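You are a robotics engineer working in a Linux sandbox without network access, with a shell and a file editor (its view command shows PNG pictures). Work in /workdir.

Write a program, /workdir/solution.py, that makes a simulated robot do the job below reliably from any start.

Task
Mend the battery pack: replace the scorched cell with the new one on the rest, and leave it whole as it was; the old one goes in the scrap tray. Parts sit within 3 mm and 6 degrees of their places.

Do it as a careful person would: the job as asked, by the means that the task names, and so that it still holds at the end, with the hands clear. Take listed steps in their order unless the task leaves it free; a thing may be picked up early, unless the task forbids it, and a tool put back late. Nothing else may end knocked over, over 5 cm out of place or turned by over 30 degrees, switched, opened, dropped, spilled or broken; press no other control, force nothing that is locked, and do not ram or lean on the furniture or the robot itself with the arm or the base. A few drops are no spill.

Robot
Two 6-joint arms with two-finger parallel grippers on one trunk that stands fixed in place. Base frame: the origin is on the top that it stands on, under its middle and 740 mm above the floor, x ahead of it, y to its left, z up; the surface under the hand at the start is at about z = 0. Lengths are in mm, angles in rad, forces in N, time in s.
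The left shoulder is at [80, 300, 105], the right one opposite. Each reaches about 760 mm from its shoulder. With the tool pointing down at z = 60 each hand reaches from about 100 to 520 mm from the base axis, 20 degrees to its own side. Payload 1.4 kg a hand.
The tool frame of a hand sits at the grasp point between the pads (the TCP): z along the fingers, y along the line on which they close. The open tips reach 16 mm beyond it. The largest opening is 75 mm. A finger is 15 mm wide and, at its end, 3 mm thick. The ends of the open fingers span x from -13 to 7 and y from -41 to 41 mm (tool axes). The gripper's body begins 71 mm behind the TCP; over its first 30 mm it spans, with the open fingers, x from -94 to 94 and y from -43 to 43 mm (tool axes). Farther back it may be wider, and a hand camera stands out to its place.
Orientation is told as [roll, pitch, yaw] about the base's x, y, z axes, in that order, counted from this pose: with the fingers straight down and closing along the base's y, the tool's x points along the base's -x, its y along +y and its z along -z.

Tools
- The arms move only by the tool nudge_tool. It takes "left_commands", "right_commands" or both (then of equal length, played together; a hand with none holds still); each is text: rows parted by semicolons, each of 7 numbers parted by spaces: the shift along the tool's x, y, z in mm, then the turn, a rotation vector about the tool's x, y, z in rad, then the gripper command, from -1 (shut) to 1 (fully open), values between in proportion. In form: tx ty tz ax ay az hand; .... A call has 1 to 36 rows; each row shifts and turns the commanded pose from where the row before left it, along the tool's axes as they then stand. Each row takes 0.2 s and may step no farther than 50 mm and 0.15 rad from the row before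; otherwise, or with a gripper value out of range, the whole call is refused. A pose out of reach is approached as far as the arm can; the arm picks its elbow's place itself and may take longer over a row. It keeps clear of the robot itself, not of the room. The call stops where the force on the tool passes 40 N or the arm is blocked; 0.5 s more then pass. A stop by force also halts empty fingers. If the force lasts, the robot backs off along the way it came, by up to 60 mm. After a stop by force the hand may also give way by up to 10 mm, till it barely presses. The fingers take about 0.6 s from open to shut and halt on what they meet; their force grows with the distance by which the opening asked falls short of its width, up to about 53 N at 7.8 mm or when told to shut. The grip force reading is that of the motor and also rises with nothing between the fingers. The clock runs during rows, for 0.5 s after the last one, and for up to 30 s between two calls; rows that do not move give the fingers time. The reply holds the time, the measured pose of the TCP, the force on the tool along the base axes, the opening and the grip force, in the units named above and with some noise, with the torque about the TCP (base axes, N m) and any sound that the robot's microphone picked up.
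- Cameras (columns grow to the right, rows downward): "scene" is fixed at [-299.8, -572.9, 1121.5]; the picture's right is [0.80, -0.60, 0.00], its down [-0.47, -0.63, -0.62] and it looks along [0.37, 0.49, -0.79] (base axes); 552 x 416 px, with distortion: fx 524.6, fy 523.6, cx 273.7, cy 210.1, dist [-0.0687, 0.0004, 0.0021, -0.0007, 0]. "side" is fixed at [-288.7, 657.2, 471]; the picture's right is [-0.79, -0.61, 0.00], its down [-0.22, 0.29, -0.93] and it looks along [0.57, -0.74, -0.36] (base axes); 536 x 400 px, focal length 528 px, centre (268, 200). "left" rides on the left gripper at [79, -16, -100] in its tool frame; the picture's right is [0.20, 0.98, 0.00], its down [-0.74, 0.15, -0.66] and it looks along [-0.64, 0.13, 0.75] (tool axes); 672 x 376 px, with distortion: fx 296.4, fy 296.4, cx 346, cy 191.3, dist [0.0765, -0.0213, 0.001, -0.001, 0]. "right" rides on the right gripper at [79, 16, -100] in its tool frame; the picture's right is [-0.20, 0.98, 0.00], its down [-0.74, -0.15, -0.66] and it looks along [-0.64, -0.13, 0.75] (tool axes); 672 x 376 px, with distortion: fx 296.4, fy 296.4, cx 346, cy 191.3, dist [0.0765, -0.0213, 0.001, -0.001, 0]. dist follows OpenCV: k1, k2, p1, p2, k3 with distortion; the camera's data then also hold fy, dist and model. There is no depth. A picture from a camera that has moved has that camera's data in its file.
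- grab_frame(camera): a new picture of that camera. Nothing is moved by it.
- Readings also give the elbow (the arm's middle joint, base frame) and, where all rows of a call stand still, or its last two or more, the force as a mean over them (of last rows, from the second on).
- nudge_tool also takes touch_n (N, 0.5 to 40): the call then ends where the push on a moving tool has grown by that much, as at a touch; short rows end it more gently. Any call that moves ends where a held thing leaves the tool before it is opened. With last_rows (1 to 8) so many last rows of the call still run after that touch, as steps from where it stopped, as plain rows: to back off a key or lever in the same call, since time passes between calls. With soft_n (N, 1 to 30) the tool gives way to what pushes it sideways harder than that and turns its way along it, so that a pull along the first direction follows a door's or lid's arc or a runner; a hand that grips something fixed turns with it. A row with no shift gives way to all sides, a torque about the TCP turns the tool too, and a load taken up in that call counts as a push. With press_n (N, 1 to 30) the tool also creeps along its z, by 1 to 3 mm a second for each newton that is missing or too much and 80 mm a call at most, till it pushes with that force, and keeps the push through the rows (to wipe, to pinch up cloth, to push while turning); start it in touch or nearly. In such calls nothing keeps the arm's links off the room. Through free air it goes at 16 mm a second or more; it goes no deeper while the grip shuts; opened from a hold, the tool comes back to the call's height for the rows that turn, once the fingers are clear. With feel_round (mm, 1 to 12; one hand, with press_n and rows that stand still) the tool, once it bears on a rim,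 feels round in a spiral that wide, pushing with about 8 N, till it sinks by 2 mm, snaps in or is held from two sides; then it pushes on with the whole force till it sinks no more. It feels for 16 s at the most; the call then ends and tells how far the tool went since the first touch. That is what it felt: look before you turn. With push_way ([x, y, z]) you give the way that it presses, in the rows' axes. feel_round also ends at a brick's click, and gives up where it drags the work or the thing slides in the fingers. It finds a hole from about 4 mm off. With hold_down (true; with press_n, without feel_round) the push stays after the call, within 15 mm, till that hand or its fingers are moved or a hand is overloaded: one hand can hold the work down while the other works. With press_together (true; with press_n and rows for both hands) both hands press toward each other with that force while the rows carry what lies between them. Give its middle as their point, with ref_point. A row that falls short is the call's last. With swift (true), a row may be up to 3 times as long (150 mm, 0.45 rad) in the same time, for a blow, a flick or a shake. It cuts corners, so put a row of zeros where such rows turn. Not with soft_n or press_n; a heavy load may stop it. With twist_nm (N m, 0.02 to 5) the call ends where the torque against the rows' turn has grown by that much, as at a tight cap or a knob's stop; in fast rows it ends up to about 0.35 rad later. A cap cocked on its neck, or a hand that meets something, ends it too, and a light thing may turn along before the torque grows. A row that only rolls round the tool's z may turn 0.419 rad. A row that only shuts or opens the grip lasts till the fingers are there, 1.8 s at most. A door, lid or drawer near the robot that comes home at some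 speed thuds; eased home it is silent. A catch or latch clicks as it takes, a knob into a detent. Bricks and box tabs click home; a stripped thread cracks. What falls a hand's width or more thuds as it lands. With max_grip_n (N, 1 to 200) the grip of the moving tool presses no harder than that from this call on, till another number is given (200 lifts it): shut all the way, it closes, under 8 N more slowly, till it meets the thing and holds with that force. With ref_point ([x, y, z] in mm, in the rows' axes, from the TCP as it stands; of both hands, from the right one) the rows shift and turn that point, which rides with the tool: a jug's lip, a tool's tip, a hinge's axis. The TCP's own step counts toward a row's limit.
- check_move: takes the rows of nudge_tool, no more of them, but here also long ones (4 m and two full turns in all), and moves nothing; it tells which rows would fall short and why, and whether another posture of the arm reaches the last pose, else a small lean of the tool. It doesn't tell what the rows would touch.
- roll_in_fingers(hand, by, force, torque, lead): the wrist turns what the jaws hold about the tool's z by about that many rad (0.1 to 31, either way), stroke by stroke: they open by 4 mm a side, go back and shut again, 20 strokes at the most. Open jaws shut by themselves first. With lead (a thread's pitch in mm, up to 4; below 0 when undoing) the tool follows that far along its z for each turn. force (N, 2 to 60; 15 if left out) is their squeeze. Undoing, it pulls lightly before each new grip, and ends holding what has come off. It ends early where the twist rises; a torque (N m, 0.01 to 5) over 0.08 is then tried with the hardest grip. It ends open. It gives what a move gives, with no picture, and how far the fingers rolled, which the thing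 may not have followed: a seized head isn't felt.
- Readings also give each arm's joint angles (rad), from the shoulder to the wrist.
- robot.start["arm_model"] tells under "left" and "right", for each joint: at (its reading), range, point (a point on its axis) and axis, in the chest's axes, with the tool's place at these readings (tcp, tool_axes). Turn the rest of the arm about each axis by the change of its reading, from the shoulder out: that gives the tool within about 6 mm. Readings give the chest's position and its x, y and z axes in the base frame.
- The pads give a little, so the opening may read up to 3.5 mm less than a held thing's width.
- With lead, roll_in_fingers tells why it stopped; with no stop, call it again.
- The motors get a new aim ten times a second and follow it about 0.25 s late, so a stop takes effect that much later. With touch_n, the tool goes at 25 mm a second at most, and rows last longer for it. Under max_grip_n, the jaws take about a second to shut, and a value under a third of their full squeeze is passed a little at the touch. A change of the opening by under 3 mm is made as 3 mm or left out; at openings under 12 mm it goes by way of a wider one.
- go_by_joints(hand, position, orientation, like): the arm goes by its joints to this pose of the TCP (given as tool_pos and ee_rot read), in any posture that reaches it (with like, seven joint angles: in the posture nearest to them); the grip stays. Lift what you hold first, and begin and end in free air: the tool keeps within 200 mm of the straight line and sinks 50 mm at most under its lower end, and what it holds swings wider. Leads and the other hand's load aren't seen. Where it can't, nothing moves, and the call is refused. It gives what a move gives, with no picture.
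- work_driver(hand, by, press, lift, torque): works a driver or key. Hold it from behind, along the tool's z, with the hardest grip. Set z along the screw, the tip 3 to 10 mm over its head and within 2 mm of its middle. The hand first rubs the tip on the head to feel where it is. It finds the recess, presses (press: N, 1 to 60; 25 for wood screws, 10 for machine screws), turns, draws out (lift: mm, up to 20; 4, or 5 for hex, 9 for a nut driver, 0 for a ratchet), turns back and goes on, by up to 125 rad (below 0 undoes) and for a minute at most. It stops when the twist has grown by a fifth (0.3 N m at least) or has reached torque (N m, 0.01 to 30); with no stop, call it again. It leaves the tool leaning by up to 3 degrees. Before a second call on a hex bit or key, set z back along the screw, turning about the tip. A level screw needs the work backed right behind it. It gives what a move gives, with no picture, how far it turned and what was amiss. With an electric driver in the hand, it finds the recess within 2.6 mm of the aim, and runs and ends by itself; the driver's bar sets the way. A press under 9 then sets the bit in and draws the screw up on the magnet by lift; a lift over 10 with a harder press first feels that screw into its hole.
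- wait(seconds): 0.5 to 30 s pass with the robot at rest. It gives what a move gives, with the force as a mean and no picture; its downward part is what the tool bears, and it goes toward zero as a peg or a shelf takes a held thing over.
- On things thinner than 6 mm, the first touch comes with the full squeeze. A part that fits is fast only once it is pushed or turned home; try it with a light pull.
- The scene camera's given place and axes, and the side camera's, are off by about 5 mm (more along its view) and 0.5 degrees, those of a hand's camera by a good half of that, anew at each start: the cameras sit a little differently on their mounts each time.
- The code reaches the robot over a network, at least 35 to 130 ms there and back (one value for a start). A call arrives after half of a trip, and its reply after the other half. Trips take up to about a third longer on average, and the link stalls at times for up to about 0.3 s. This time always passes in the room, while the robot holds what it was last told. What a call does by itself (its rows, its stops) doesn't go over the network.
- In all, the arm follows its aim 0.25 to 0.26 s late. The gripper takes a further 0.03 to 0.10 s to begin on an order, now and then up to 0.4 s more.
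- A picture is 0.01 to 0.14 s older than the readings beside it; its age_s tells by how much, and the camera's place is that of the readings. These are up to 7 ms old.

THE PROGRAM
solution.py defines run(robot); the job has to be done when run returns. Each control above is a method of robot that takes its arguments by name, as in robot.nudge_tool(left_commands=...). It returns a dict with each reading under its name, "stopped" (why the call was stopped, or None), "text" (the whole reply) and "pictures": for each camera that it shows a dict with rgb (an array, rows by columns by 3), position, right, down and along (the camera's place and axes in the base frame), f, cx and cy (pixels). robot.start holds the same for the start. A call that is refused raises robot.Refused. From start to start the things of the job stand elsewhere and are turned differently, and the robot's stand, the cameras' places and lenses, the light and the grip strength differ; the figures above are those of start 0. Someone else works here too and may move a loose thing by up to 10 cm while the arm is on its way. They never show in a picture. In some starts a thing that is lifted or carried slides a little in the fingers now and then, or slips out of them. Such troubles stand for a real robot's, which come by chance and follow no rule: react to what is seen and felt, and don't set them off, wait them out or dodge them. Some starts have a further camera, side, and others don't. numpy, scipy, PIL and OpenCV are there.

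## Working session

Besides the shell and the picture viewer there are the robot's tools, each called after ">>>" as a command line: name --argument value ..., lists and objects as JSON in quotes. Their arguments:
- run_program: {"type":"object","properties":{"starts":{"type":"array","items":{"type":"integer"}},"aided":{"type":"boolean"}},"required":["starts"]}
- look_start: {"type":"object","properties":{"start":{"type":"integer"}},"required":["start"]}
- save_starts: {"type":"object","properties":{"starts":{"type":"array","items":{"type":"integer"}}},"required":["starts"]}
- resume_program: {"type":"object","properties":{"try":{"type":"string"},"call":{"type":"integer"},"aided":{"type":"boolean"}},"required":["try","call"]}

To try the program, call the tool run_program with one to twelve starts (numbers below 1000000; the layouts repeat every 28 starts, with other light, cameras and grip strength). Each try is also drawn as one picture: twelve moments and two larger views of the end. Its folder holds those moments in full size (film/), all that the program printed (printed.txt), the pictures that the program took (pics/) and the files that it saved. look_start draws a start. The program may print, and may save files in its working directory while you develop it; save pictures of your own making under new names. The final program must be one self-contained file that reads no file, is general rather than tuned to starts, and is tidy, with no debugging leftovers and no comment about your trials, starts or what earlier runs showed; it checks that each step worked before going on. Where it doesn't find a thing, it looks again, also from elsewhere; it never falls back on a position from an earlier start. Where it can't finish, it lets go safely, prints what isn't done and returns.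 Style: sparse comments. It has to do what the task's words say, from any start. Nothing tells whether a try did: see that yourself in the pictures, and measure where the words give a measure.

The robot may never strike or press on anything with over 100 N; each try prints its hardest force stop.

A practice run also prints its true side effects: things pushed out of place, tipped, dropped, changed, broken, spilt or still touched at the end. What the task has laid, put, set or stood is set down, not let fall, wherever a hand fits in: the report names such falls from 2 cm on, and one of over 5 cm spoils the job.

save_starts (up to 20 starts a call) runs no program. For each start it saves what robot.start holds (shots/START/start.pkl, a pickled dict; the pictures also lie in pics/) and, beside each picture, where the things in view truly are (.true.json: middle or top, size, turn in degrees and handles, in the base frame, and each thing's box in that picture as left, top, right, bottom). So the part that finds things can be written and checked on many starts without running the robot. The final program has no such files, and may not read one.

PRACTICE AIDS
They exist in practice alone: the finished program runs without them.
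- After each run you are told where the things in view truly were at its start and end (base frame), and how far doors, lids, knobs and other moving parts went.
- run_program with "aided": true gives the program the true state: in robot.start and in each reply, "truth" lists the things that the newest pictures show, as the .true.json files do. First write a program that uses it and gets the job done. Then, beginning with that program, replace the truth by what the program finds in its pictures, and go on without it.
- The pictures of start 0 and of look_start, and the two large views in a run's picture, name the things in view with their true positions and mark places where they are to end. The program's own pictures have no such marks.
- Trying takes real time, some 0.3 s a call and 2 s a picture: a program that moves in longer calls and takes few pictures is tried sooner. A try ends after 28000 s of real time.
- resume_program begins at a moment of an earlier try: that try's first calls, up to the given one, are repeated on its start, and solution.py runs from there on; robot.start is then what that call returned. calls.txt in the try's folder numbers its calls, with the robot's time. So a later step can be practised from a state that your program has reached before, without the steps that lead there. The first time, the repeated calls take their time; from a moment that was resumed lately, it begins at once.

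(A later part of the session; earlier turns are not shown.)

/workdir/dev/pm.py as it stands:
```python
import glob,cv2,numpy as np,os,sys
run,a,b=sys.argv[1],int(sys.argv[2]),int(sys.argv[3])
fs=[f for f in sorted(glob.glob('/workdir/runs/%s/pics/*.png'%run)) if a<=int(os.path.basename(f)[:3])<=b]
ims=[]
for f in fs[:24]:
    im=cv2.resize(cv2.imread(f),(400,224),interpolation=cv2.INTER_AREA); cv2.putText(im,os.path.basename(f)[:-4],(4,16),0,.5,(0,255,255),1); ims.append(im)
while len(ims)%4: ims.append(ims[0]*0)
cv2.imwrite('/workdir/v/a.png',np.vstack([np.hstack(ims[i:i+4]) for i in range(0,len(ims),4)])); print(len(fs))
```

View /workdir/v/a.png

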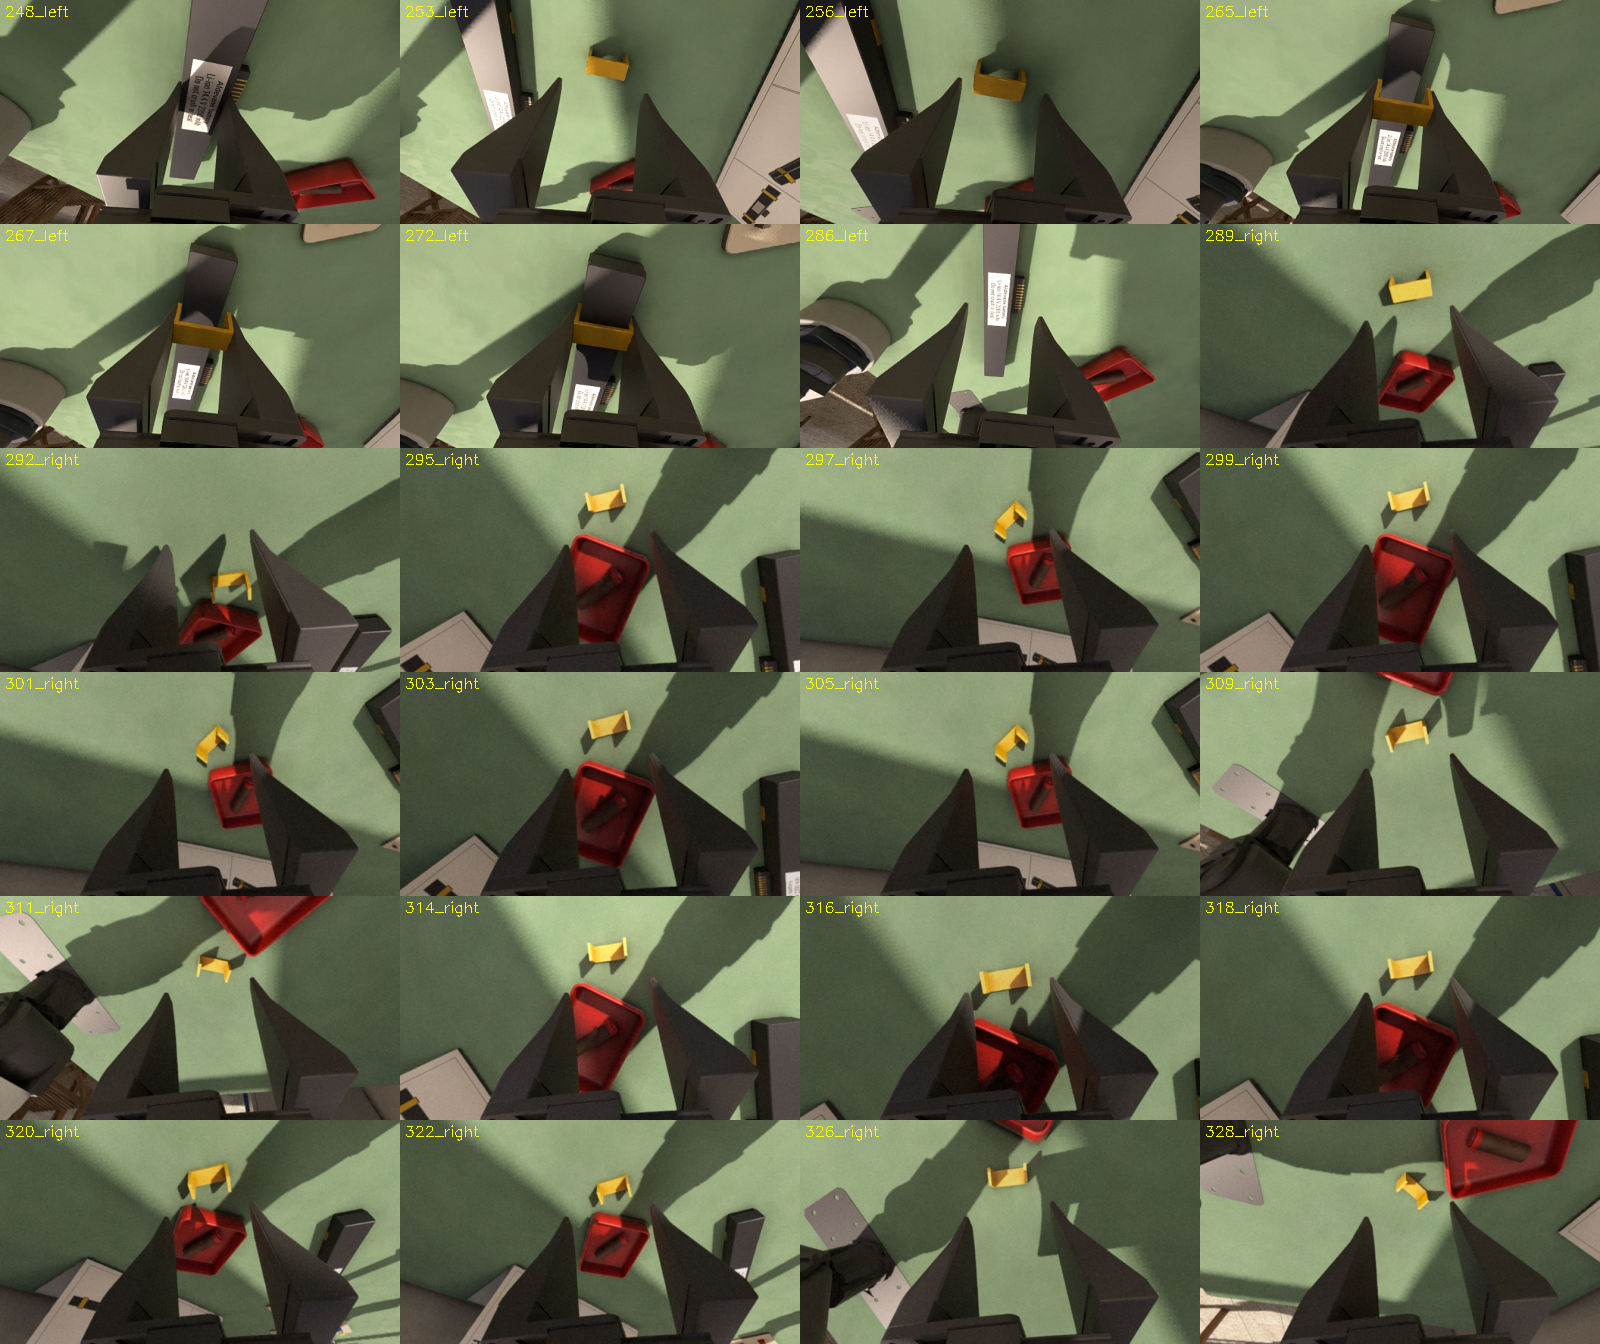

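```bash
cd /workdir && cat src/d_parts.py src/e_scene.py | cut -c1-130
```

```text
# ---------------------------------------------------------------- parts

class Solid:
    """A box, or a rod along x, of one colour, with points and directions along its edges."""

    def __init__(self, colour, xs, ys, zs, rod=False):
        self.colour, self.rod = colour, rod
        self.low, self.high = np.sort(np.array([xs, ys, zs], float)).T
        self.middle, self.half = (self.low + self.high) / 2, (self.high - self.low) / 2
        self.hull = np.array(list(itertools.product(xs, ys, zs)) * 2, float)
        points, ways = [], []
        if rod:
            angles = np.arange(16) * np.pi / 8
            ring = np.c_[0 * angles, np.cos(angles), np.sin(angles)]
            points = [[x, 0, 0] + self.middle * [0, 1, 1] + ring * self.half[1] for x in xs]
            ways = [np.cross([1, 0, 0], ring)] * 2
            self.hull = np.vstack(points)[::2]
        for axis in () if rod else np.flatnonzero(self.half > 1.4):
            for corner in self.hull[:8]:
                if corner[axis] == self.low[axis] and (self.half[Z] > 0.2 or corner[Z] == self.high[Z]):
                    points.append(self.along(corner, axis))
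                    ways.append(0 * points[-1] + np.eye(3)[axis])
        self.points, self.ways = np.vstack(points), np.vstack(ways)

    def along(self, point, axis):
        count = int(2 * (2 * self.half[axis]) ** 0.65)
        line = np.tile(point, (count, 1))
        line[:, axis] = np.linspace(self.low[axis] + 1, self.high[axis] - 1, count)
        return line

    def edges(self, eye):
        _, y, z = eye - self.middle
        if not self.rod or np.hypot(y, z) <= self.half[1]:
            return self.points, self.ways
        angles = np.arctan2(z, y) + np.array([-1, 1]) * np.arccos(self.half[1] / np.hypot(y, z))
        sides = np.vstack([self.along(self.middle + self.half * [0, np.cos(a), np.sin(a)], X) for a in angles])
        return np.vstack([self.points, sides]), np.vstack([self.ways, 0 * sides + [1, 0, 0]])

    def depths(self, eye, ways):
        """How far along each ray from the eye the solid is met."""
        ends = (np.array([self.low, self.high])[..., None] - eye[:, None]) / (ways + 1e-12)
        enter, leave = ends.min(0), ends.max(0)
        if self.rod:
            start, square = (eye - self.middle)[1:], ways[1] ** 2 + ways[2] ** 2 + 1e-12
            nearest = -(start @ ways[1:]) / square
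            chord = nearest ** 2 - (start @ start - self.half[1] ** 2) / square
            chord = np.sign(chord) * np.sqrt(abs(chord))
            enter[1:], leave[1:] = nearest - chord, nearest + chord
        enter = enter.max(0)
        return np.where((enter <= leave.min(0)) & (enter > 0), enter, np.inf)


def both(half):
    return np.array([-half, half])


def cell_solids(colour, face=TABLE):
    """The wrap, the red band at the positive end, and the bare faces, which mirror what the cell lies on."""
    pieces = (colour, (-32.4, 26), 8.8), (RED, (26, 32.4), 8.9), (face, (-32.5, -31), 8.1), (face, (31, 32.5), 8.1)
    return [Solid(shade, xs, both(radius), both(radius), True) for shade, xs, radius in pieces]


SHELL = [Solid(DARK, both(148), both(17), (0, 5.8))] + [
    Solid(DARK, (142 * s, 145.5 * s), both(13.5), (0, 13.7)) for s in (-1, 1)] + [
    Solid(HIDDEN, (x - 4, x + 4), both(9.5), (2.5, 21.5), True) for x in range(-138, 139, 69)]
PLUG = [Solid(DARK, both(24.3), (17, 30), (0, 8.6)), Solid(YELLOW, both(17.5), (21.5, 30.8), (3, 9.6))]
LID = [Solid(DARK, both(148), both(17), both(9.5)), Solid(WHITE, both(35.3), both(12.25), (9.7, 9.72))]
CLIP = [Solid(YELLOW, both(9.15), both(20.45), (10.7, 13.3))] + [
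    Solid(YELLOW, both(9.15), (17.3 * s, 20.45 * s), (-13, 13.3)) for s in (-1, 1)]
TRAY = [Solid(RED, both(57), both(42), (0, 4))] + [
    Solid(RED, xs, ys, (2, 28)) for s in (-1, 1)
    for xs, ys in (((57 * s, 60 * s), both(43)), (both(58), (42 * s, 45 * s)))]
LID_SEAT = shift(z=15.5)
CLIP_SEATS = [shift(x, 0, 15) for x in (-104, 104)]
BAYS = [shift(x, 0, 12) for x in (-103.5, -34.5, 34.5, 103.5)]
CONTENTS = [Solid(HIDDEN, both(136), both(8.7), (3.3, 20.7), True)] + [
    Solid(TEAL, bay[0, 3] + both(26), both(8.8), (3.2, 20.8), True) for bay in BAYS]


class Part:
    """A rigid thing whose parent is the table (None), another part or an arm."""

    def __init__(self, name, solids, marks=(), rests=(np.eye(4),), blur=1.0, play=1.0, depth=4.0,
                 handle=np.eye(4), weight=0.0):
        self.name, self.solids, self.marks, self.rests = name, solids, marks, rests
        self.blur, self.play, self.depth, self.handle, self.weight = blur, np.array(play), depth, handle, weight
        self.parent = self.local = self.laid = self.seen = self.seat = None
        self.round, self.dropped = solids[0].rod, False
        self.hull = np.vstack([solid.hull for solid in solids])

    def lowest(self, T):
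        return apply(T, self.hull)[:, 2].min()

    def resting(self, T):
        """The pose T, moved up or down onto the table."""
        return raised(T, -self.lowest(T))

    def flat(self, T):
        """The pose T, tipped onto the nearest face and laid on the table."""
        up = T[:3, abs(T[2, :3]).argmax()]
        tip = Rotation.align_vectors([0, 0, np.sign(up[2])], up)[0].as_rotvec()
        return self.resting(shift(*T[:3, 3]) @ twist(np.r_[0, 0, 0, tip]) @ shift(*-T[:3, 3]) @ T)

    def width(self, grasp):
        return np.ptp(apply(inverse(grasp), self.hull)[:, 1])

    def ends(self):
        return np.outer([-1, 1], [self.hull[:, 0].max(), 0, 0])


# ---------------------------------------------------------------- keeping track of things

ON_TABLE = np.array([60, 60, 0.2, 1e-3, 1e-3, 0.5])
LAID = np.array([3, 3, 0.3, 2e-3, 2e-3, 0.05])
ASKEW = np.array([60, 60, 10, 0.15, 0.15, 0.5])
SEATED = np.array([0.2, 0.2, 0.2, 2e-3, 1e-3, 1e-3])
IN_HAND = np.array([0.6, 0.4, 0.6, 0.008, 0.014, 0.008])
SLID = np.array([3, 1, 6, 0.03, 0.12, 0.05])
ROLLING = np.array([1, 1, 20, 60, 60, 1])
SWELLING = 0.4
FINGER_EDGES = np.array([[(7, 2.45, 11), (7.1, 6.15, -11.3)], [(7.05, 5.8, -11.3), (6.8, 20.2, -45)],
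                         [(-35.3, 0, -25), (-13.9, 0, 5)]])
GAINS = np.diag([0, 0.9, 1.5, 1.2, 1.5, 1.5, 1.5, 0]) - 0.5
GAINS[HIDDEN], GAINS[:, TABLE], GAINS[TABLE], GAINS[:, HIDDEN] = 0.3, -1, 0, 0
GAINS[DARK, WHITE], GAINS[RED, BROWN] = 0, 0.6
CELL_SIZE, MAP_CORNER = 5, np.array([-150, -750])
MAP = np.moveaxis(np.mgrid[:220, :300, :1], 0, -1)[:, :, 0] * CELL_SIZE + [*MAP_CORNER, 0]


def on_map(layer, points):
    index = np.clip(np.round((points[..., :2] - MAP_CORNER) / CELL_SIZE).astype(int), 0, np.array(layer.shape) - 1)
    return layer[index[..., 0], index[..., 1]]


def distance_to(region):
    return ndimage.distance_transform_edt(~region) * CELL_SIZE if region.any() else np.full(region.shape, 1e3)


def largest(region):
    patches, _ = ndimage.label(region)
    return region & (patches == np.bincount(patches[region], minlength=1).argmax())


def walls(table, tall):
    """What lies beyond those edges of the table along which something tall stands, ahead of the robot."""
    tall, wall = tall & (MAP[..., 0] > 100), np.zeros_like(tall)
    corners = cv2.convexHull(np.float32(MAP[table][:, :2]))[:, 0] if table.any() else np.zeros((0, 2))
    for start, end in zip(corners, np.roll(corners, -1, 0)):
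        outward = (end - start)[::-1] * [1, -1] / norm(end - start)
        if on_map(tall, np.linspace(start, end) - 70 * outward).mean() * norm(end - start) > 200:
            wall |= (MAP[..., :2] - start) @ outward > 0
    return wall


def paint(canvas, points, colour):
    """Fills the outline of points, given in the camera's axes, in a picture of half the size."""
    if (points[:, 2] > 10).any():
        cv2.fillConvexPoly(canvas, cv2.convexHull(np.int32(project(points) * 4)), int(colour), shift=3)


class Scene:
    """One Kalman filter over the poses of all parts and the calibrations of both arms."""

    def __init__(self, arms):
        self.arms = arms
        rests = [turn(X, a * np.pi / 2) for a in (0, 1, 2)] + [turn(Y, np.pi / 2)]
        self.shell = Part('pack', SHELL, (YELLOW, WHITE, TEAL), depth=1.5, handle=LID_SEAT, weight=2.5)
        self.plug = Part('connector', PLUG)
        self.contents = Part('cells not yet told apart', CONTENTS)
        self.lid = Part('lid', LID, (WHITE, DARK), depth=1.5)
        self.clips = [Part('clip', CLIP, (YELLOW,), rests, depth=7) for _ in range(2)]
        self.cells = [Part('cell', cell_solids(TEAL)) for _ in range(3)]
        self.old = Part('scorched cell', cell_solids(BROWN, HIDDEN), (BROWN,), play=ROLLING, weight=0.45)
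        self.new = Part('new cell', cell_solids(TEAL), (TEAL,), play=ROLLING, weight=0.45)
        self.tray = Part('scrap tray', TRAY, (RED,), blur=3)
        self.parts = [self.shell, self.plug, self.contents, self.tray, *self.cells, self.old, self.new, self.lid,
                      *self.clips]
        size = 0
        for thing in arms + self.parts:
            thing.slot = slice(size, size + (30 if thing in arms else 6))
            size = thing.slot.stop
        self.zero = np.zeros(size)
        self.P = np.diag(np.r_[CALIBRATION_SPREAD, CALIBRATION_SPREAD, self.zero[60:]] ** 2)
        self.postures = {arm: arm.q for arm in arms}
        for part, seat in zip([self.lid] + self.clips, [LID_SEAT] + CLIP_SEATS):
            part.parent, part.local, part.seat = self.shell, seat, seat
            self.P[part.slot, part.slot] = np.diag((SEATED * (3 if part in self.clips else 1)) ** 2)
        self.bare, self.ever_bare, self.bulky = (np.zeros(MAP.shape[:2], bool) for _ in range(3))
        self.from_tall = self.from_wall = distance_to(self.bulky)
        self.plug_votes, self.tight, self.target, self.failed = 0, False, None, []

    def pose(self, thing, x=None):
        x = self.zero if x is None else x
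        if isinstance(thing, Part):
            return self.pose(thing.parent, x) @ thing.local @ twist(x[thing.slot])
        return np.eye(4) if thing is None else thing.pose(change=x[thing.slot])

    def camera(self, view, x=None):
        arm, change = view.arm, (self.zero if x is None else x)[view.arm.slot]
        return arm.pose(view.q, view.gap, change) @ arm.mount @ twist((arm.calibration + change)[MOUNT])

    def known(self):
        return [part for part in self.parts if part.local is not None
                and not (isinstance(part.parent, Part) and part.parent.local is None)]

    def load(self, arm):
        return next((part for part in self.parts if part.parent is arm), None)

    def root(self, part):
        return part.parent if isinstance(part.parent, Part) else part

    def carrier(self, part):
        return self.root(part).parent

    def shake(self, part, size):
        """Allows for the part having slid on the table by about `size` mm."""
        self.P = self.loosened(part, size * np.array([1, 1, 0, 0, 0, 0.01]), np.eye(4))

    def family(self, root):
        return [root] + [part for part in self.parts if part.parent is root]

    @contextlib.contextmanager
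    def supposing(self, part, parent, local):
        before, part.parent, part.local = (part.parent, part.local), parent, local
        yield
        part.parent, part.local = before

    def loosened(self, part, spread, axes):
        """The covariance with the part's pose less sure by `spread`, given in those axes."""
        turned = np.kron(np.eye(2), self.pose(part)[:3, :3].T @ axes[:3, :3]) * spread
        P = self.P.copy()
        P[part.slot, part.slot] += turned @ turned.T
        return P

    def put(self, part, parent, local, spread):
        """Starts the part afresh at a pose in its parent, with a spread in the parent's axes."""
        part.laid = local if part.parent else part.laid
        part.parent, part.local, part.seen = parent, local, None
        self.P[part.slot] = self.P[:, part.slot] = 0
        self.P = self.loosened(part, spread, self.pose(parent))

    def drop(self, part):
        part.dropped = True
        self.put(part, None, part.flat(self.pose(part)), ASKEW)

    def commit(self, x, P):
        for arm in self.arms:
            arm.calibration = arm.calibration + x[arm.slot]
        for part in self.known():
            part.local = part.local @ twist(x[part.slot])
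        self.P = (P + P.T) / 2

    def age(self, arm, q):
        """Lets the posture-bound joint errors fade with the way that the arm has gone."""
        kept = 0.97 * np.exp(-norm(q - self.postures[arm]) / 0.6)
        self.postures[arm] = q
        rows = np.arange(len(self.zero))[arm.slot][DRIFT]
        arm.calibration[DRIFT] *= kept
        self.P[rows] *= kept
        self.P[:, rows] *= kept
        self.P[rows, rows] += (1 - kept ** 2) * CALIBRATION_SPREAD[DRIFT] ** 2

    def edges(self, view, parts, x):
        """Points on the parts' edges that should show as a change of colour: owner, place, normal, colours."""
        to_camera = inverse(self.camera(view, x))
        solids = [(part, solid, T, inverse(T)) for part in self.known() for T in [to_camera @ self.pose(part, x)]
                  for solid in part.solids]
        colours = np.array([TABLE] + [solid.colour for _, solid, _, _ in solids])
        rows = []
        for i, (part, solid, T, back) in enumerate(solids):
            if part in parts:
                points, ways = solid.edges(back[:3, 3])
                rows.append(np.c_[apply(T, points), ways @ T[:3, :3].T, np.full(len(points), i + 1)])
        rows = np.vstack(rows)
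        rows = rows[(rows[:, 2] > 15) & (view.colour_at(project(rows[:, :3])) != HIDDEN)
                    & (apply(inverse(to_camera), rows[:, :3])[:, 2] > 4)]
        normals = (project(rows[:, :3] + 0.1 * rows[:, 3:6]) - project(rows[:, :3]))[:, ::-1] * [1, -1]
        rows = np.c_[rows, normals / (norm(normals)[:, None] + 1e-12)]

        def beside(distance):
            ways = rays(project(rows[:, :3]) + np.reshape([-distance, distance], (2, 1, 1)) * rows[:, 7:])
            ways = ways.reshape(-1, 3).T
            depths = [solid.depths(back[:3, 3], back[:3, :3] @ ways) for _, solid, _, back in solids]
            return np.argmin([np.full(ways.shape[1], 1e9)] + depths, 0).reshape(2, -1).T

        met = beside(0.15)
        keep = (met == rows[:, 6:7]).any(1) & (colours[met[:, 0]] != colours[met[:, 1]])
        rows, sides = rows[keep], colours[met[keep]]
        keep = ((colours[beside(2.0)] == sides) & (sides != HIDDEN)).all(1)
        owners = np.array([solids[int(i) - 1][0] for i in rows[keep, 6]], object)
        return owners, rows[keep, :3], rows[keep, 7:], sides[keep]

    def sensitivity(self, view, owners, points, normals, x):
        """How each edge point moves along its normal, in pixels, with the filter's state."""
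        camera = self.camera(view, x)
        slope = np.c_[normals, -np.sum(normals * points[:, :2], 1) / points[:, 2]] * FOCUS / points[:, 2:]
        places = np.c_[apply(camera, points), np.ones(len(points))]
        levers = ((slope @ camera[:3, :3].T)[:, :, None] * places[:, None]).reshape(-1, 12)

        def motions(pose, slot):
            back = inverse(pose(x))
            return np.array([(pose(x + step) @ back - np.eye(4))[:3].ravel() / 1e-6
                             for step in np.eye(len(x))[slot] * 1e-6]).T

        J = np.zeros((len(points), len(x)))
        J[:, view.arm.slot] = -levers @ motions(lambda y: self.camera(view, y), view.arm.slot)
        for thing in self.arms + self.parts:
            moved = [part for part in self.parts if thing in (part, part.parent, self.carrier(part))] + [thing]
            rows = np.array([owner in moved for owner in owners])
            if rows.any():
                J[rows, thing.slot] += levers[rows] @ motions(lambda y: self.pose(thing, y), thing.slot)
        return J

    def fit(self, view, edges, P, x=None, widest=14.0):
        """Fits the state to the picture's edges. Gives state, information and each part's share of found edges."""
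        x = self.zero if x is None else x
        for remaining in range(5, -1, -1):
            owners, points, normals, sides = edges(x)
            if len(owners) < 10:
                return x, 0 * P, {}
            J = self.sensitivity(view, owners, points, normals, x)
            blur = np.array([getattr(owner, 'blur', 1.0) for owner in owners])
            spread = np.minimum(1.3 * np.sqrt(abs(np.sum(J @ P * J, 1))), widest)
            places, scores = view.crossings(project(points), normals, sides, int(2.5 * (spread + blur).max()))
            # The border between two colours may show a little to one side, alike all along.
            pairs = np.sort(sides) @ [8, 1]
            signs = (pairs[:, None] == np.unique(pairs)) * np.sign(np.diff(sides))
            step, moved = self.zero, 0 * blur
            for narrowing in np.geomspace(1, 0.25, 7):
                scale = np.maximum(spread * narrowing, 0.7 * blur)[:, None]
                shares = scores * np.exp(-0.5 * ((places - moved[:, None]) / scale) ** 2)
                shares /= (shares.sum(1, keepdims=True) + 0.1) * (2 * scale) ** 2
                weights, pulls = shares.sum(1), np.sum(shares * places, 1)
                shared = signs / (weights @ abs(signs) + SWELLING ** -2)
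                K = J.T - (J.T * weights) @ signs @ shared.T
                H = K * weights @ J
                step = np.linalg.solve(np.eye(len(x)) + P @ H, P @ (K @ pulls + H @ x)) - x
                moved = J @ step + shared @ ((pulls - weights * (J @ step)) @ signs)
            x = x + step
            if remaining == 0 or (spread.max() < 2.8 and abs(moved / blur).max() < 1.5):
                break
            widest = max(2.5, min(spread.max(), widest) / 2.5)
        found = ((abs(places - moved[:, None]) < 1.3 * blur[:, None]) & (scores > 0.2)).any(1)
        faint = np.isin(pairs - 8 * TABLE, (DARK, TEAL)) & view.in_shadow(project(points)) | (pairs == 8 * DARK + BROWN)
        quality = {}
        for owner in {None, *owners}:
            rows = ((owners == owner) | (owner is None)) & (found | ~faint)
            if rows.sum() >= 10:
                expected, met = (normals[r].T @ normals[r] + 1.5 * np.eye(2) for r in (rows, rows & found))
                quality[owner] = np.linalg.eigvals(np.linalg.solve(expected, met)).real.min()
        return x, H, quality

    def accept(self, view, fitted, P):
        x, H, quality = fitted
        P = np.linalg.solve(np.eye(len(x)) + P @ H, P)
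        # The linear model is off in proportion to the angles that are still unknown.
        self.commit(x, P + np.diag(P.diagonal()) * 2 * P.diagonal()[view.arm.slot][OFFSETS].max())
        for part in self.parts:
            if quality.get(part, 0) > 0.45:
                part.seen = view
                if part.parent is self.shell:
                    self.shell.seen = view

    def finger_edges(self, view, x):
        to_camera = inverse(self.camera(view, x)) @ view.arm.pose(view.q, view.gap, x[view.arm.slot])
        lines = FINGER_EDGES[:3 if view.width > 20 else 2] + [0, view.width / 2, 0]
        lines = apply(to_camera, np.vstack([lines, lines[:, ::-1] * [1, -1, 1]]))
        points = np.linspace(lines[:, 0], lines[:, 1], 12)[1:-1].reshape(-1, 3)
        normals = np.tile(np.diff(project(lines), axis=1)[:, 0, ::-1] * [1, -1], (10, 1))
        normals /= norm(normals)[:, None]
        behind = view.colour_at(project(points) + 14 * normals)
        keep = (behind == TABLE) | (behind == WHITE)
        return np.full(keep.sum(), view.arm), points[keep], normals[keep], np.c_[0 * behind + DARK, behind][keep]

    def prepare(self, view):
        """Checks the camera's mount against the empty fingers, then blanks out both arms."""
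        arm = view.arm
        if not self.load(arm):
            fitted = self.fit(view, lambda x: self.finger_edges(view, x), self.P)
            if fitted[2].get(None, 0) > 0.6:
                self.accept(view, fitted, self.P)
        balls = arm.other.spheres()[0]
        balls[:, :3] = apply(inverse(self.camera(view)), balls[:, :3])
        tips = [inverse(arm.mount @ twist(change))[:3, 3] for change in (arm.calibration[MOUNT], np.zeros(6))]
        view.hide(balls, project(tips[0]) - project(tips[1]))

    def guesses(self, view, root):
        """Poses on the table at which the thing covers a blob of its colours well, the best first."""
        camera = self.camera(view)
        to_camera, colours = inverse(camera), view.colours[::2, ::2].copy()
        colours[(colours == TABLE) & ndimage.binary_dilation((colours != TABLE) & (colours != HIDDEN))] = HIDDEN
        shapes = [(part, solid.colour, solid.hull if part is root else apply(part.local, solid.hull))
                  for part in self.family(root) for solid in part.solids]
        for part in set(self.known()) - set(self.family(root)):
            for solid in part.solids:
                if solid.colour in root.marks:
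                    paint(colours, apply(to_camera @ self.pose(part), solid.hull), HIDDEN)
        radius = norm(root.hull).max()

        def score(T, share=False):
            canvas = np.zeros_like(colours)
            for _, colour, hull in shapes:
                paint(canvas, apply(to_camera @ T, hull), colour)
            gains = GAINS[canvas[canvas > 0], colours[canvas > 0]]
            return gains.sum() / (len(gains) + 10 if share else 1)

        def climb(best, T):
            for size in (16, 16, 8, 8, 4, 2):
                for step in (shift(size), shift(y=size), turn(Z, 0.7 * size / radius)):
                    for move in (step, inverse(step)):
                        upright = shift(*T[:3, 3]) @ turn(Z, heading(T))
                        moved = upright @ move @ inverse(upright) @ T
                        best, T = max((best, T), (score(moved), moved), key=lambda option: option[0])
            return best, T

        blobs = []
        for colour in root.marks:
            _, _, stats, centres = cv2.connectedComponentsWithStats(np.uint8(colours == colour))
            for area, centre in zip(stats[1:, 4], centres[1:]):
                way = camera[:3, :3] @ rays(2 * centre)
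                area *= (2 * (camera[2, 3] - 15) / way[2] / FOCUS) ** 2
                if way[2] < -0.25 and 120 < area < 6 * radius ** 2:
                    blobs.append((area * GAINS[colour, colour], colour, way))
        turns = np.arange(-np.pi, np.pi, min(0.4, 12 / radius))
        if root.local is not None and radius > 50:
            turns = heading(root.local) + turns[abs(turns) < np.pi / 2]
        found, rests = [], [root.resting(rest) for rest in root.rests]
        rests += [raised(rest, height) for rest in rests for height in (12, 24) if root.dropped]
        for rest, (_, colour, way) in itertools.product(rests, sorted(blobs, key=lambda b: -b[0])[:5]):
            options = []
            for part in {part for part, shade, _ in shapes if shade == colour}:
                anchor = np.vstack([hull for p, shade, hull in shapes if p is part and shade == colour]).mean(0)
                for angle in turns:
                    T = turn(Z, angle) @ rest
                    point = apply(T, anchor)
                    T = shift(*(camera[:3, 3] + way * (point[2] - camera[2, 3]) / way[2] - point)) @ T
                    options.append((score(T), T))
            found += [climb(*option) for option in sorted(options, key=lambda option: -option[0])[:2]]
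        found = [T for _, T in sorted(found, key=lambda option: -option[0])[:4] if score(T, True) > 0.15]
        if root in self.clips:
            # A clip looks the same end for end, so its long axis is taken to have turned the shorter way.
            found = [T @ turn(Z, np.pi * (np.sum(root.laid[:3, :2] * T[:3, :2] * [0.1, 1]) < 0)) for T in found]
        return found

    def track(self, view, root, insist):
        """Follows a thing and what sits in it; if it has moved and is wanted, finds it anew."""
        def edges(x):
            return self.edges(view, self.family(root), x)

        def attempt(P, x=None):
            fitted = self.fit(view, edges, P, x)
            if fitted[2].get(None, 0) > 0.55:
                self.accept(view, fitted, P)
                return True

        def starts():
            lying = ASKEW if root.dropped else ON_TABLE * root.play
            if root.parent:
                down = -self.pose(root.parent)[2, :3]
                yield from ((shift(*down * sag) @ before, SLID) for sag in (0, 9, 18))
            elif before is not None:
                yield before, lying
            # Past a held part, one stretch of the pack looks much like another.
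            if root.parent is None and not (root is self.shell and self.load(view.arm)):
                root.local = before
                yield from ((T, lying) for T in self.guesses(view, root))

        before, sure = root.local, self.P.copy()
        if before is not None and attempt(sure) or not insist:
            return
        for start, spread in starts():
            self.put(root, root.parent, start, spread)
            x, H, quality = fitted = self.fit(view, edges, self.P, widest=9)
            if quality.get(None, 0) > 0.62:
                if before is not None:
                    change = x.copy()
                    change[root.slot] = offset(before, start @ twist(x[root.slot]))
                    x = np.linalg.solve(np.eye(len(x)) + sure @ H, sure @ H @ change)
                    root.local = before
                    if change @ H @ (change - x) < 50 and attempt(sure, x):
                        return
                root.local = start
                return self.accept(view, fitted, self.P)
        root.local, self.P = before, sure

    def observe(self, view, wanted=()):
        """Takes in a picture that has just been taken."""
        self.age(view.arm, view.q)
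        self.prepare(view)
        if self.load(view.arm):
            self.P = self.loosened(self.load(view.arm), IN_HAND / 4, view.arm.pose())
        for part in sorted(self.parts, key=lambda part: part.parent is not view.arm):
            if not isinstance(part.parent, Part) and (part in wanted or part.local is not None):
                self.track(view, part, part in wanted or part.parent is view.arm)
        if self.shell.seen is view and self.plug.local is None:
            self.seek_plug(view)

    def patch(self, view, xs, ys, z):
        """The pixels of a level patch, given in the pack's frame."""
        return project(apply(inverse(self.camera(view)) @ self.pose(self.shell), list(itertools.product(xs, ys, [z]))))

    def seek_plug(self, view):
        """The connector is on that side of the pack which shows its contacts rather than bare table."""
        for side in -1, 1:
            colours = view.colour_at(self.patch(view, range(-15, 16), (23 * side, 26 * side), 9))
            self.plug_votes += side * np.mean(2 * (colours == YELLOW) - (colours == TABLE))
        if abs(self.plug_votes) > 2:
            self.put(self.plug, self.shell, turn(Z, np.pi * (self.plug_votes < 0)), SEATED)

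    def chart(self, view):
        """Notes where the view shows bare table, and where something large."""
        camera = self.camera(view)
        points = apply(inverse(camera), MAP)
        steepness = camera[2, 3] / norm(points)
        colours = np.where((points[..., 2] > 30) & (steepness > 0.3), view.colour_at(project(points)), HIDDEN)
        patches, _ = ndimage.label(ndimage.binary_opening(colours == TABLE, np.ones((3, 3))))
        bare = (patches > 0) & (np.bincount(patches.ravel())[patches] > 300)
        taken = ndimage.binary_opening(~bare & (colours != HIDDEN), np.ones((2, 2)))
        self.bare = self.bare & ~(taken & (steepness > 0.65)) | bare
        self.ever_bare |= bare
        pale = taken & (colours != RED) & (colours != BROWN)
        self.bulky |= (distance_to(distance_to(~pale) > 45) < 65) & pale
        tall = self.bulky & ~self.ever_bare & (self.distances(self.known()) > 40)
        self.from_tall = distance_to(tall) - distance_to(~tall)
        self.from_wall = distance_to(walls(largest(self.ever_bare), tall))

    def distances(self, parts):
        """The map of distances to those of the parts that are not carried."""
        covered = np.zeros(MAP.shape[:2], np.uint8)
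        for part in parts:
            if not self.carrier(part):
                corners = (apply(self.pose(part), part.hull)[:, :2] - MAP_CORNER) / CELL_SIZE
                cv2.fillConvexPoly(covered, cv2.convexHull(np.int32(np.round(corners[:, ::-1]))), 1)
        return distance_to(covered > 0)
```

```bash
cd /workdir && cat src/c_view.py; cat runs/079_start3060/pics/295_right.json; sed -n 255,262p runs/079_start3060/calls.txt | cut -c1-200; python3 dev/pm.py 079_start3065 175 290
```

```text
# ---------------------------------------------------------------- pictures

TABLE, DARK, YELLOW, WHITE, TEAL, RED, BROWN, HIDDEN = range(8)
PALETTE = np.array([[90, 125, 90], [55, 52, 58], [205, 160, 60], [200, 195, 190],
                    [50, 160, 115], [170, 50, 50], [100, 65, 50]], np.float32)
SHADING = np.array([0.17, 0.17, 0.4, 0.1, 0.4, 0.4, 0.3])
WIDTH, HEIGHT, FOCUS, SUN_BLUR = 672, 376, 296.4, 25
CENTRE = np.array([335.5, 187.5])
# Outlines of the fingers and the gripper's body in the right camera, shut and fully open, from the centre.
HAND_OUTLINES = [
    ([(-5, -40), (-1, -39), (12, -3), (75, 81), (85, 109), (85, 190), (-10, 190), (-10, 157), (-10, 57), (-8, -16)],
     [(79, -57), (86, -55), (112, -20), (233, 70), (251, 97), (200, 190), (120, 190), (120, 157), (97, 57), (80, -31)]),
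    ([(-3, -40), (-7, -39), (-20, -1), (-75, 89), (-100, 190), (5, 190), (5, 135), (0, -16)],
     [(-81, -25), (-87, -24), (-105, 14), (-185, 99), (-230, 190), (-60, 190), (-62, 135), (-73, -1)]),
    ([(-95, 135), (-20, 128), (20, 124), (135, 113), (160, 190), (-100, 190)],
     [(-225, 155), (-20, 130), (20, 126), (150, 120), (160, 190), (-230, 190)])]


def project(points):
    return points[..., :2] / np.maximum(points[..., 2:], 1.0) * FOCUS + CENTRE


def rays(pixels):
    return np.concatenate([(pixels - CENTRE) / FOCUS, np.ones_like(pixels[..., :1])], -1)


def tones(rgb):
    """Two hues, no stronger than the palette's, and, with less weight, the brightness."""
    r, g, b = np.moveaxis(np.log(rgb + 6), -1, 0)
    return np.stack([np.clip(g - r, -1.25, 1.2), np.minimum(g - b, 1.05), 0.3 * np.log(rgb.mean(-1) + 6)], -1)


def contrast(first, second):
    """The mix of red, green and blue that tells two colours apart best, however they are shaded."""
    shades = PALETTE[[first, second]] * SHADING[[first, second], None]
    return np.linalg.solve(shades.T @ shades + 20 ** 2 * np.eye(3), PALETTE[second] - PALETTE[first])


TONES = tones(PALETTE)
CONTRASTS = np.array([[contrast(a, b) for b in range(HIDDEN)] for a in range(HIDDEN)])


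class View:
    """A hand camera's picture, undistorted, evened out by the table's colour and sorted into colours."""

    def __init__(self, picture, arm):
        self.arm, self.q, self.gap, self.width = arm, arm.q, arm.gap, arm.width
        lens = np.array([[picture['f'], 0, picture['cx'] - 0.5],
                         [0, picture.get('fy', picture['f']), picture['cy'] - 0.5], [0, 0, 1]])
        pinhole = np.array([[FOCUS, 0, CENTRE[0]], [0, FOCUS, CENTRE[1]], [0, 0, 1]])
        maps = cv2.initUndistortRectifyMap(lens, np.array(picture.get('dist', [0] * 5), float), None, pinhole,
                                           (WIDTH, HEIGHT), cv2.CV_32FC1)
        raw = np.asarray(picture['rgb'], np.float32)
        rgb = cv2.GaussianBlur(cv2.remap(raw, *maps, cv2.INTER_LINEAR), (0, 0), 0.7)
        self.border = cv2.remap(np.ones(raw.shape[:2], np.float32), *maps, cv2.INTER_LINEAR) < 0.99
        r, g, b = np.moveaxis(rgb, -1, 0)
        tint = (g + 6) / np.sqrt((r + 6) * (b + 6))
        green = (tint > 1.16) & (tint < 1.55) & (g > np.maximum(0.95 * r, b)) & (g > 30)
        if green.mean() > 0.025:
            arm.gain = PALETTE[TABLE] / np.median(rgb[green], 0)
        # Where red and green are both clipped, only the blue tells yellow from white.
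        glare, blue = np.clip((np.array([np.minimum(r, g) - 233, b - 180]) / 20)[..., None], 0, 1)
        rgb *= arm.gain
        hue = blue * PALETTE[WHITE] + (1 - blue) * PALETTE[YELLOW]
        rgb += glare * (hue * rgb[..., 1:2] / hue[..., 1:2] - rgb)
        light = np.dstack([green * np.log(rgb[..., 1] / PALETTE[TABLE, 1] + 0.01), green])
        light = cv2.GaussianBlur(light.astype(np.float32), (0, 0), SUN_BLUR)
        self.rgb = rgb / np.exp(light[..., :1] / (light[..., 1:] + 0.01)).clip(1)
        smooth = tones(cv2.GaussianBlur(self.rgb, (0, 0), 0.8))
        self.colours = np.argmin([norm(smooth - tone) for tone in TONES], 0).astype(np.uint8)
        self.colours[(self.colours == TABLE) & (smooth[..., 0] < 0.17)] = WHITE
        shadow = np.uint8((self.rgb[..., 1] < 80) & (smooth[..., 0] > 0.2))
        self.shadow = cv2.dilate(cv2.erode(shadow, np.ones((3, 3), np.uint8)), np.ones((7, 7), np.uint8))

    def hide(self, spheres, slip):
        """Blanks out the own hand, displaced by `slip` pixels, and spheres given in the camera's axes."""
        mask = self.border.astype(np.uint8)
        for shut, wide in HAND_OUTLINES:
            outline = np.add(shut, np.subtract(wide, shut) * self.width / 75) * [-self.arm.side, 1]
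            cv2.fillPoly(mask, [np.int32(np.round(outline + CENTRE + slip))], 1)
        mask = cv2.dilate(mask, np.ones((7, 7), np.uint8))
        for *centre, radius in spheres:
            if centre[2] > radius and norm(centre[:2]) < 2.5 * centre[2]:
                stretch = (norm(centre) / centre[2]) ** 0.5
                cv2.circle(mask, project(np.array(centre)).astype(int).tolist(),
                           int(FOCUS * (radius + 2) / centre[2] * stretch), 1, -1)
        self.colours[mask > 0] = HIDDEN

    def colour_at(self, pixels):
        u, v = np.moveaxis(np.round(pixels), -1, 0)
        inside = (u >= 2) & (u < WIDTH - 2) & (v >= 2) & (v < HEIGHT - 2)
        return np.where(inside, self.colours[(v * inside).astype(int), (u * inside).astype(int)], HIDDEN)

    def greenness(self, pixels):
        """The share of the pixels that is in view, and how much more green than red it is, times that share."""
        u, v = np.round(pixels[self.colour_at(pixels) != HIDDEN]).astype(int).T
        return np.array([len(u), tones(self.rgb[v, u])[:, 0].sum()]) / len(pixels)

    def in_shadow(self, pixels):
        return cv2.remap(self.shadow, pixels[None].astype(np.float32), None, cv2.INTER_NEAREST)[0] > 0

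    def crossings(self, pixels, normals, sides, reach):
        """Along each normal, the best places where the expected two colours meet, and how well they do."""
        steps = np.arange(-2 * reach - 6, 2 * reach + 7) / 2
        lines = (pixels[:, None] + steps[:, None] * normals[:, None]).astype(np.float32)
        rgb = cv2.remap(self.rgb, lines, None, cv2.INTER_LINEAR, borderMode=cv2.BORDER_REPLICATE)
        slope = np.einsum('nsk,nk->ns', rgb[:, 7:-3] - rgb[:, 3:-7], CONTRASTS[sides[:, 0], sides[:, 1]]).clip(0)
        before, here, after = slope[:, :-2], slope[:, 1:-1], slope[:, 2:]
        tone, (first, second) = tones(rgb), TONES[sides.T][:, :, None]
        apart = second - first
        low, high = tone[:, 1:-11], tone[:, 11:-1]
        change = np.sum((high - low) * apart, -1) / norm(apart) ** 2
        misfit = np.maximum(norm(low - first), norm(high - second)) / norm(apart)
        score = np.clip(4 * change - 1, 0, 1) * np.clip(3 - 3 * misfit, 0, 1) * ((here >= before) & (here > after))
        score *= (self.colour_at(lines[:, 6:-6]) != HIDDEN) * here / ndimage.maximum_filter1d(here + 1e-6, 9, 1)
        places = steps[6:-6] + 0.25 * (before - after) / np.minimum(before - 2 * here + after, -1e-6)
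        best = np.argsort(-score, 1)[:, :4]
        return np.take_along_axis(places, best, 1), np.take_along_axis(score, best, 1)


{"position": [281.8, -260.2, 217.5], "right": [-0.8226, 0.5618, -0.0883], "down": [0.5345, 0.8168, 0.2169], "along": [0.194, 0.1312, -0.9722], "f": 296.4, "cx": 346.0, "cy": 191.3, "fy": 296.4, "dist": [0.0765, -0.0213, 0.001, -0.001, 0], "model": "radial", "age_s": 0.087}255 530.9 s grab_frame
256 533.4 s nudge_tool
257 533.5 s grab_frame
258 535.7 s nudge_tool
259 539.1 s nudge_tool
260 539.2 s grab_frame
261 543.1 s nudge_tool
262 543.2 s grab_frame
22
```

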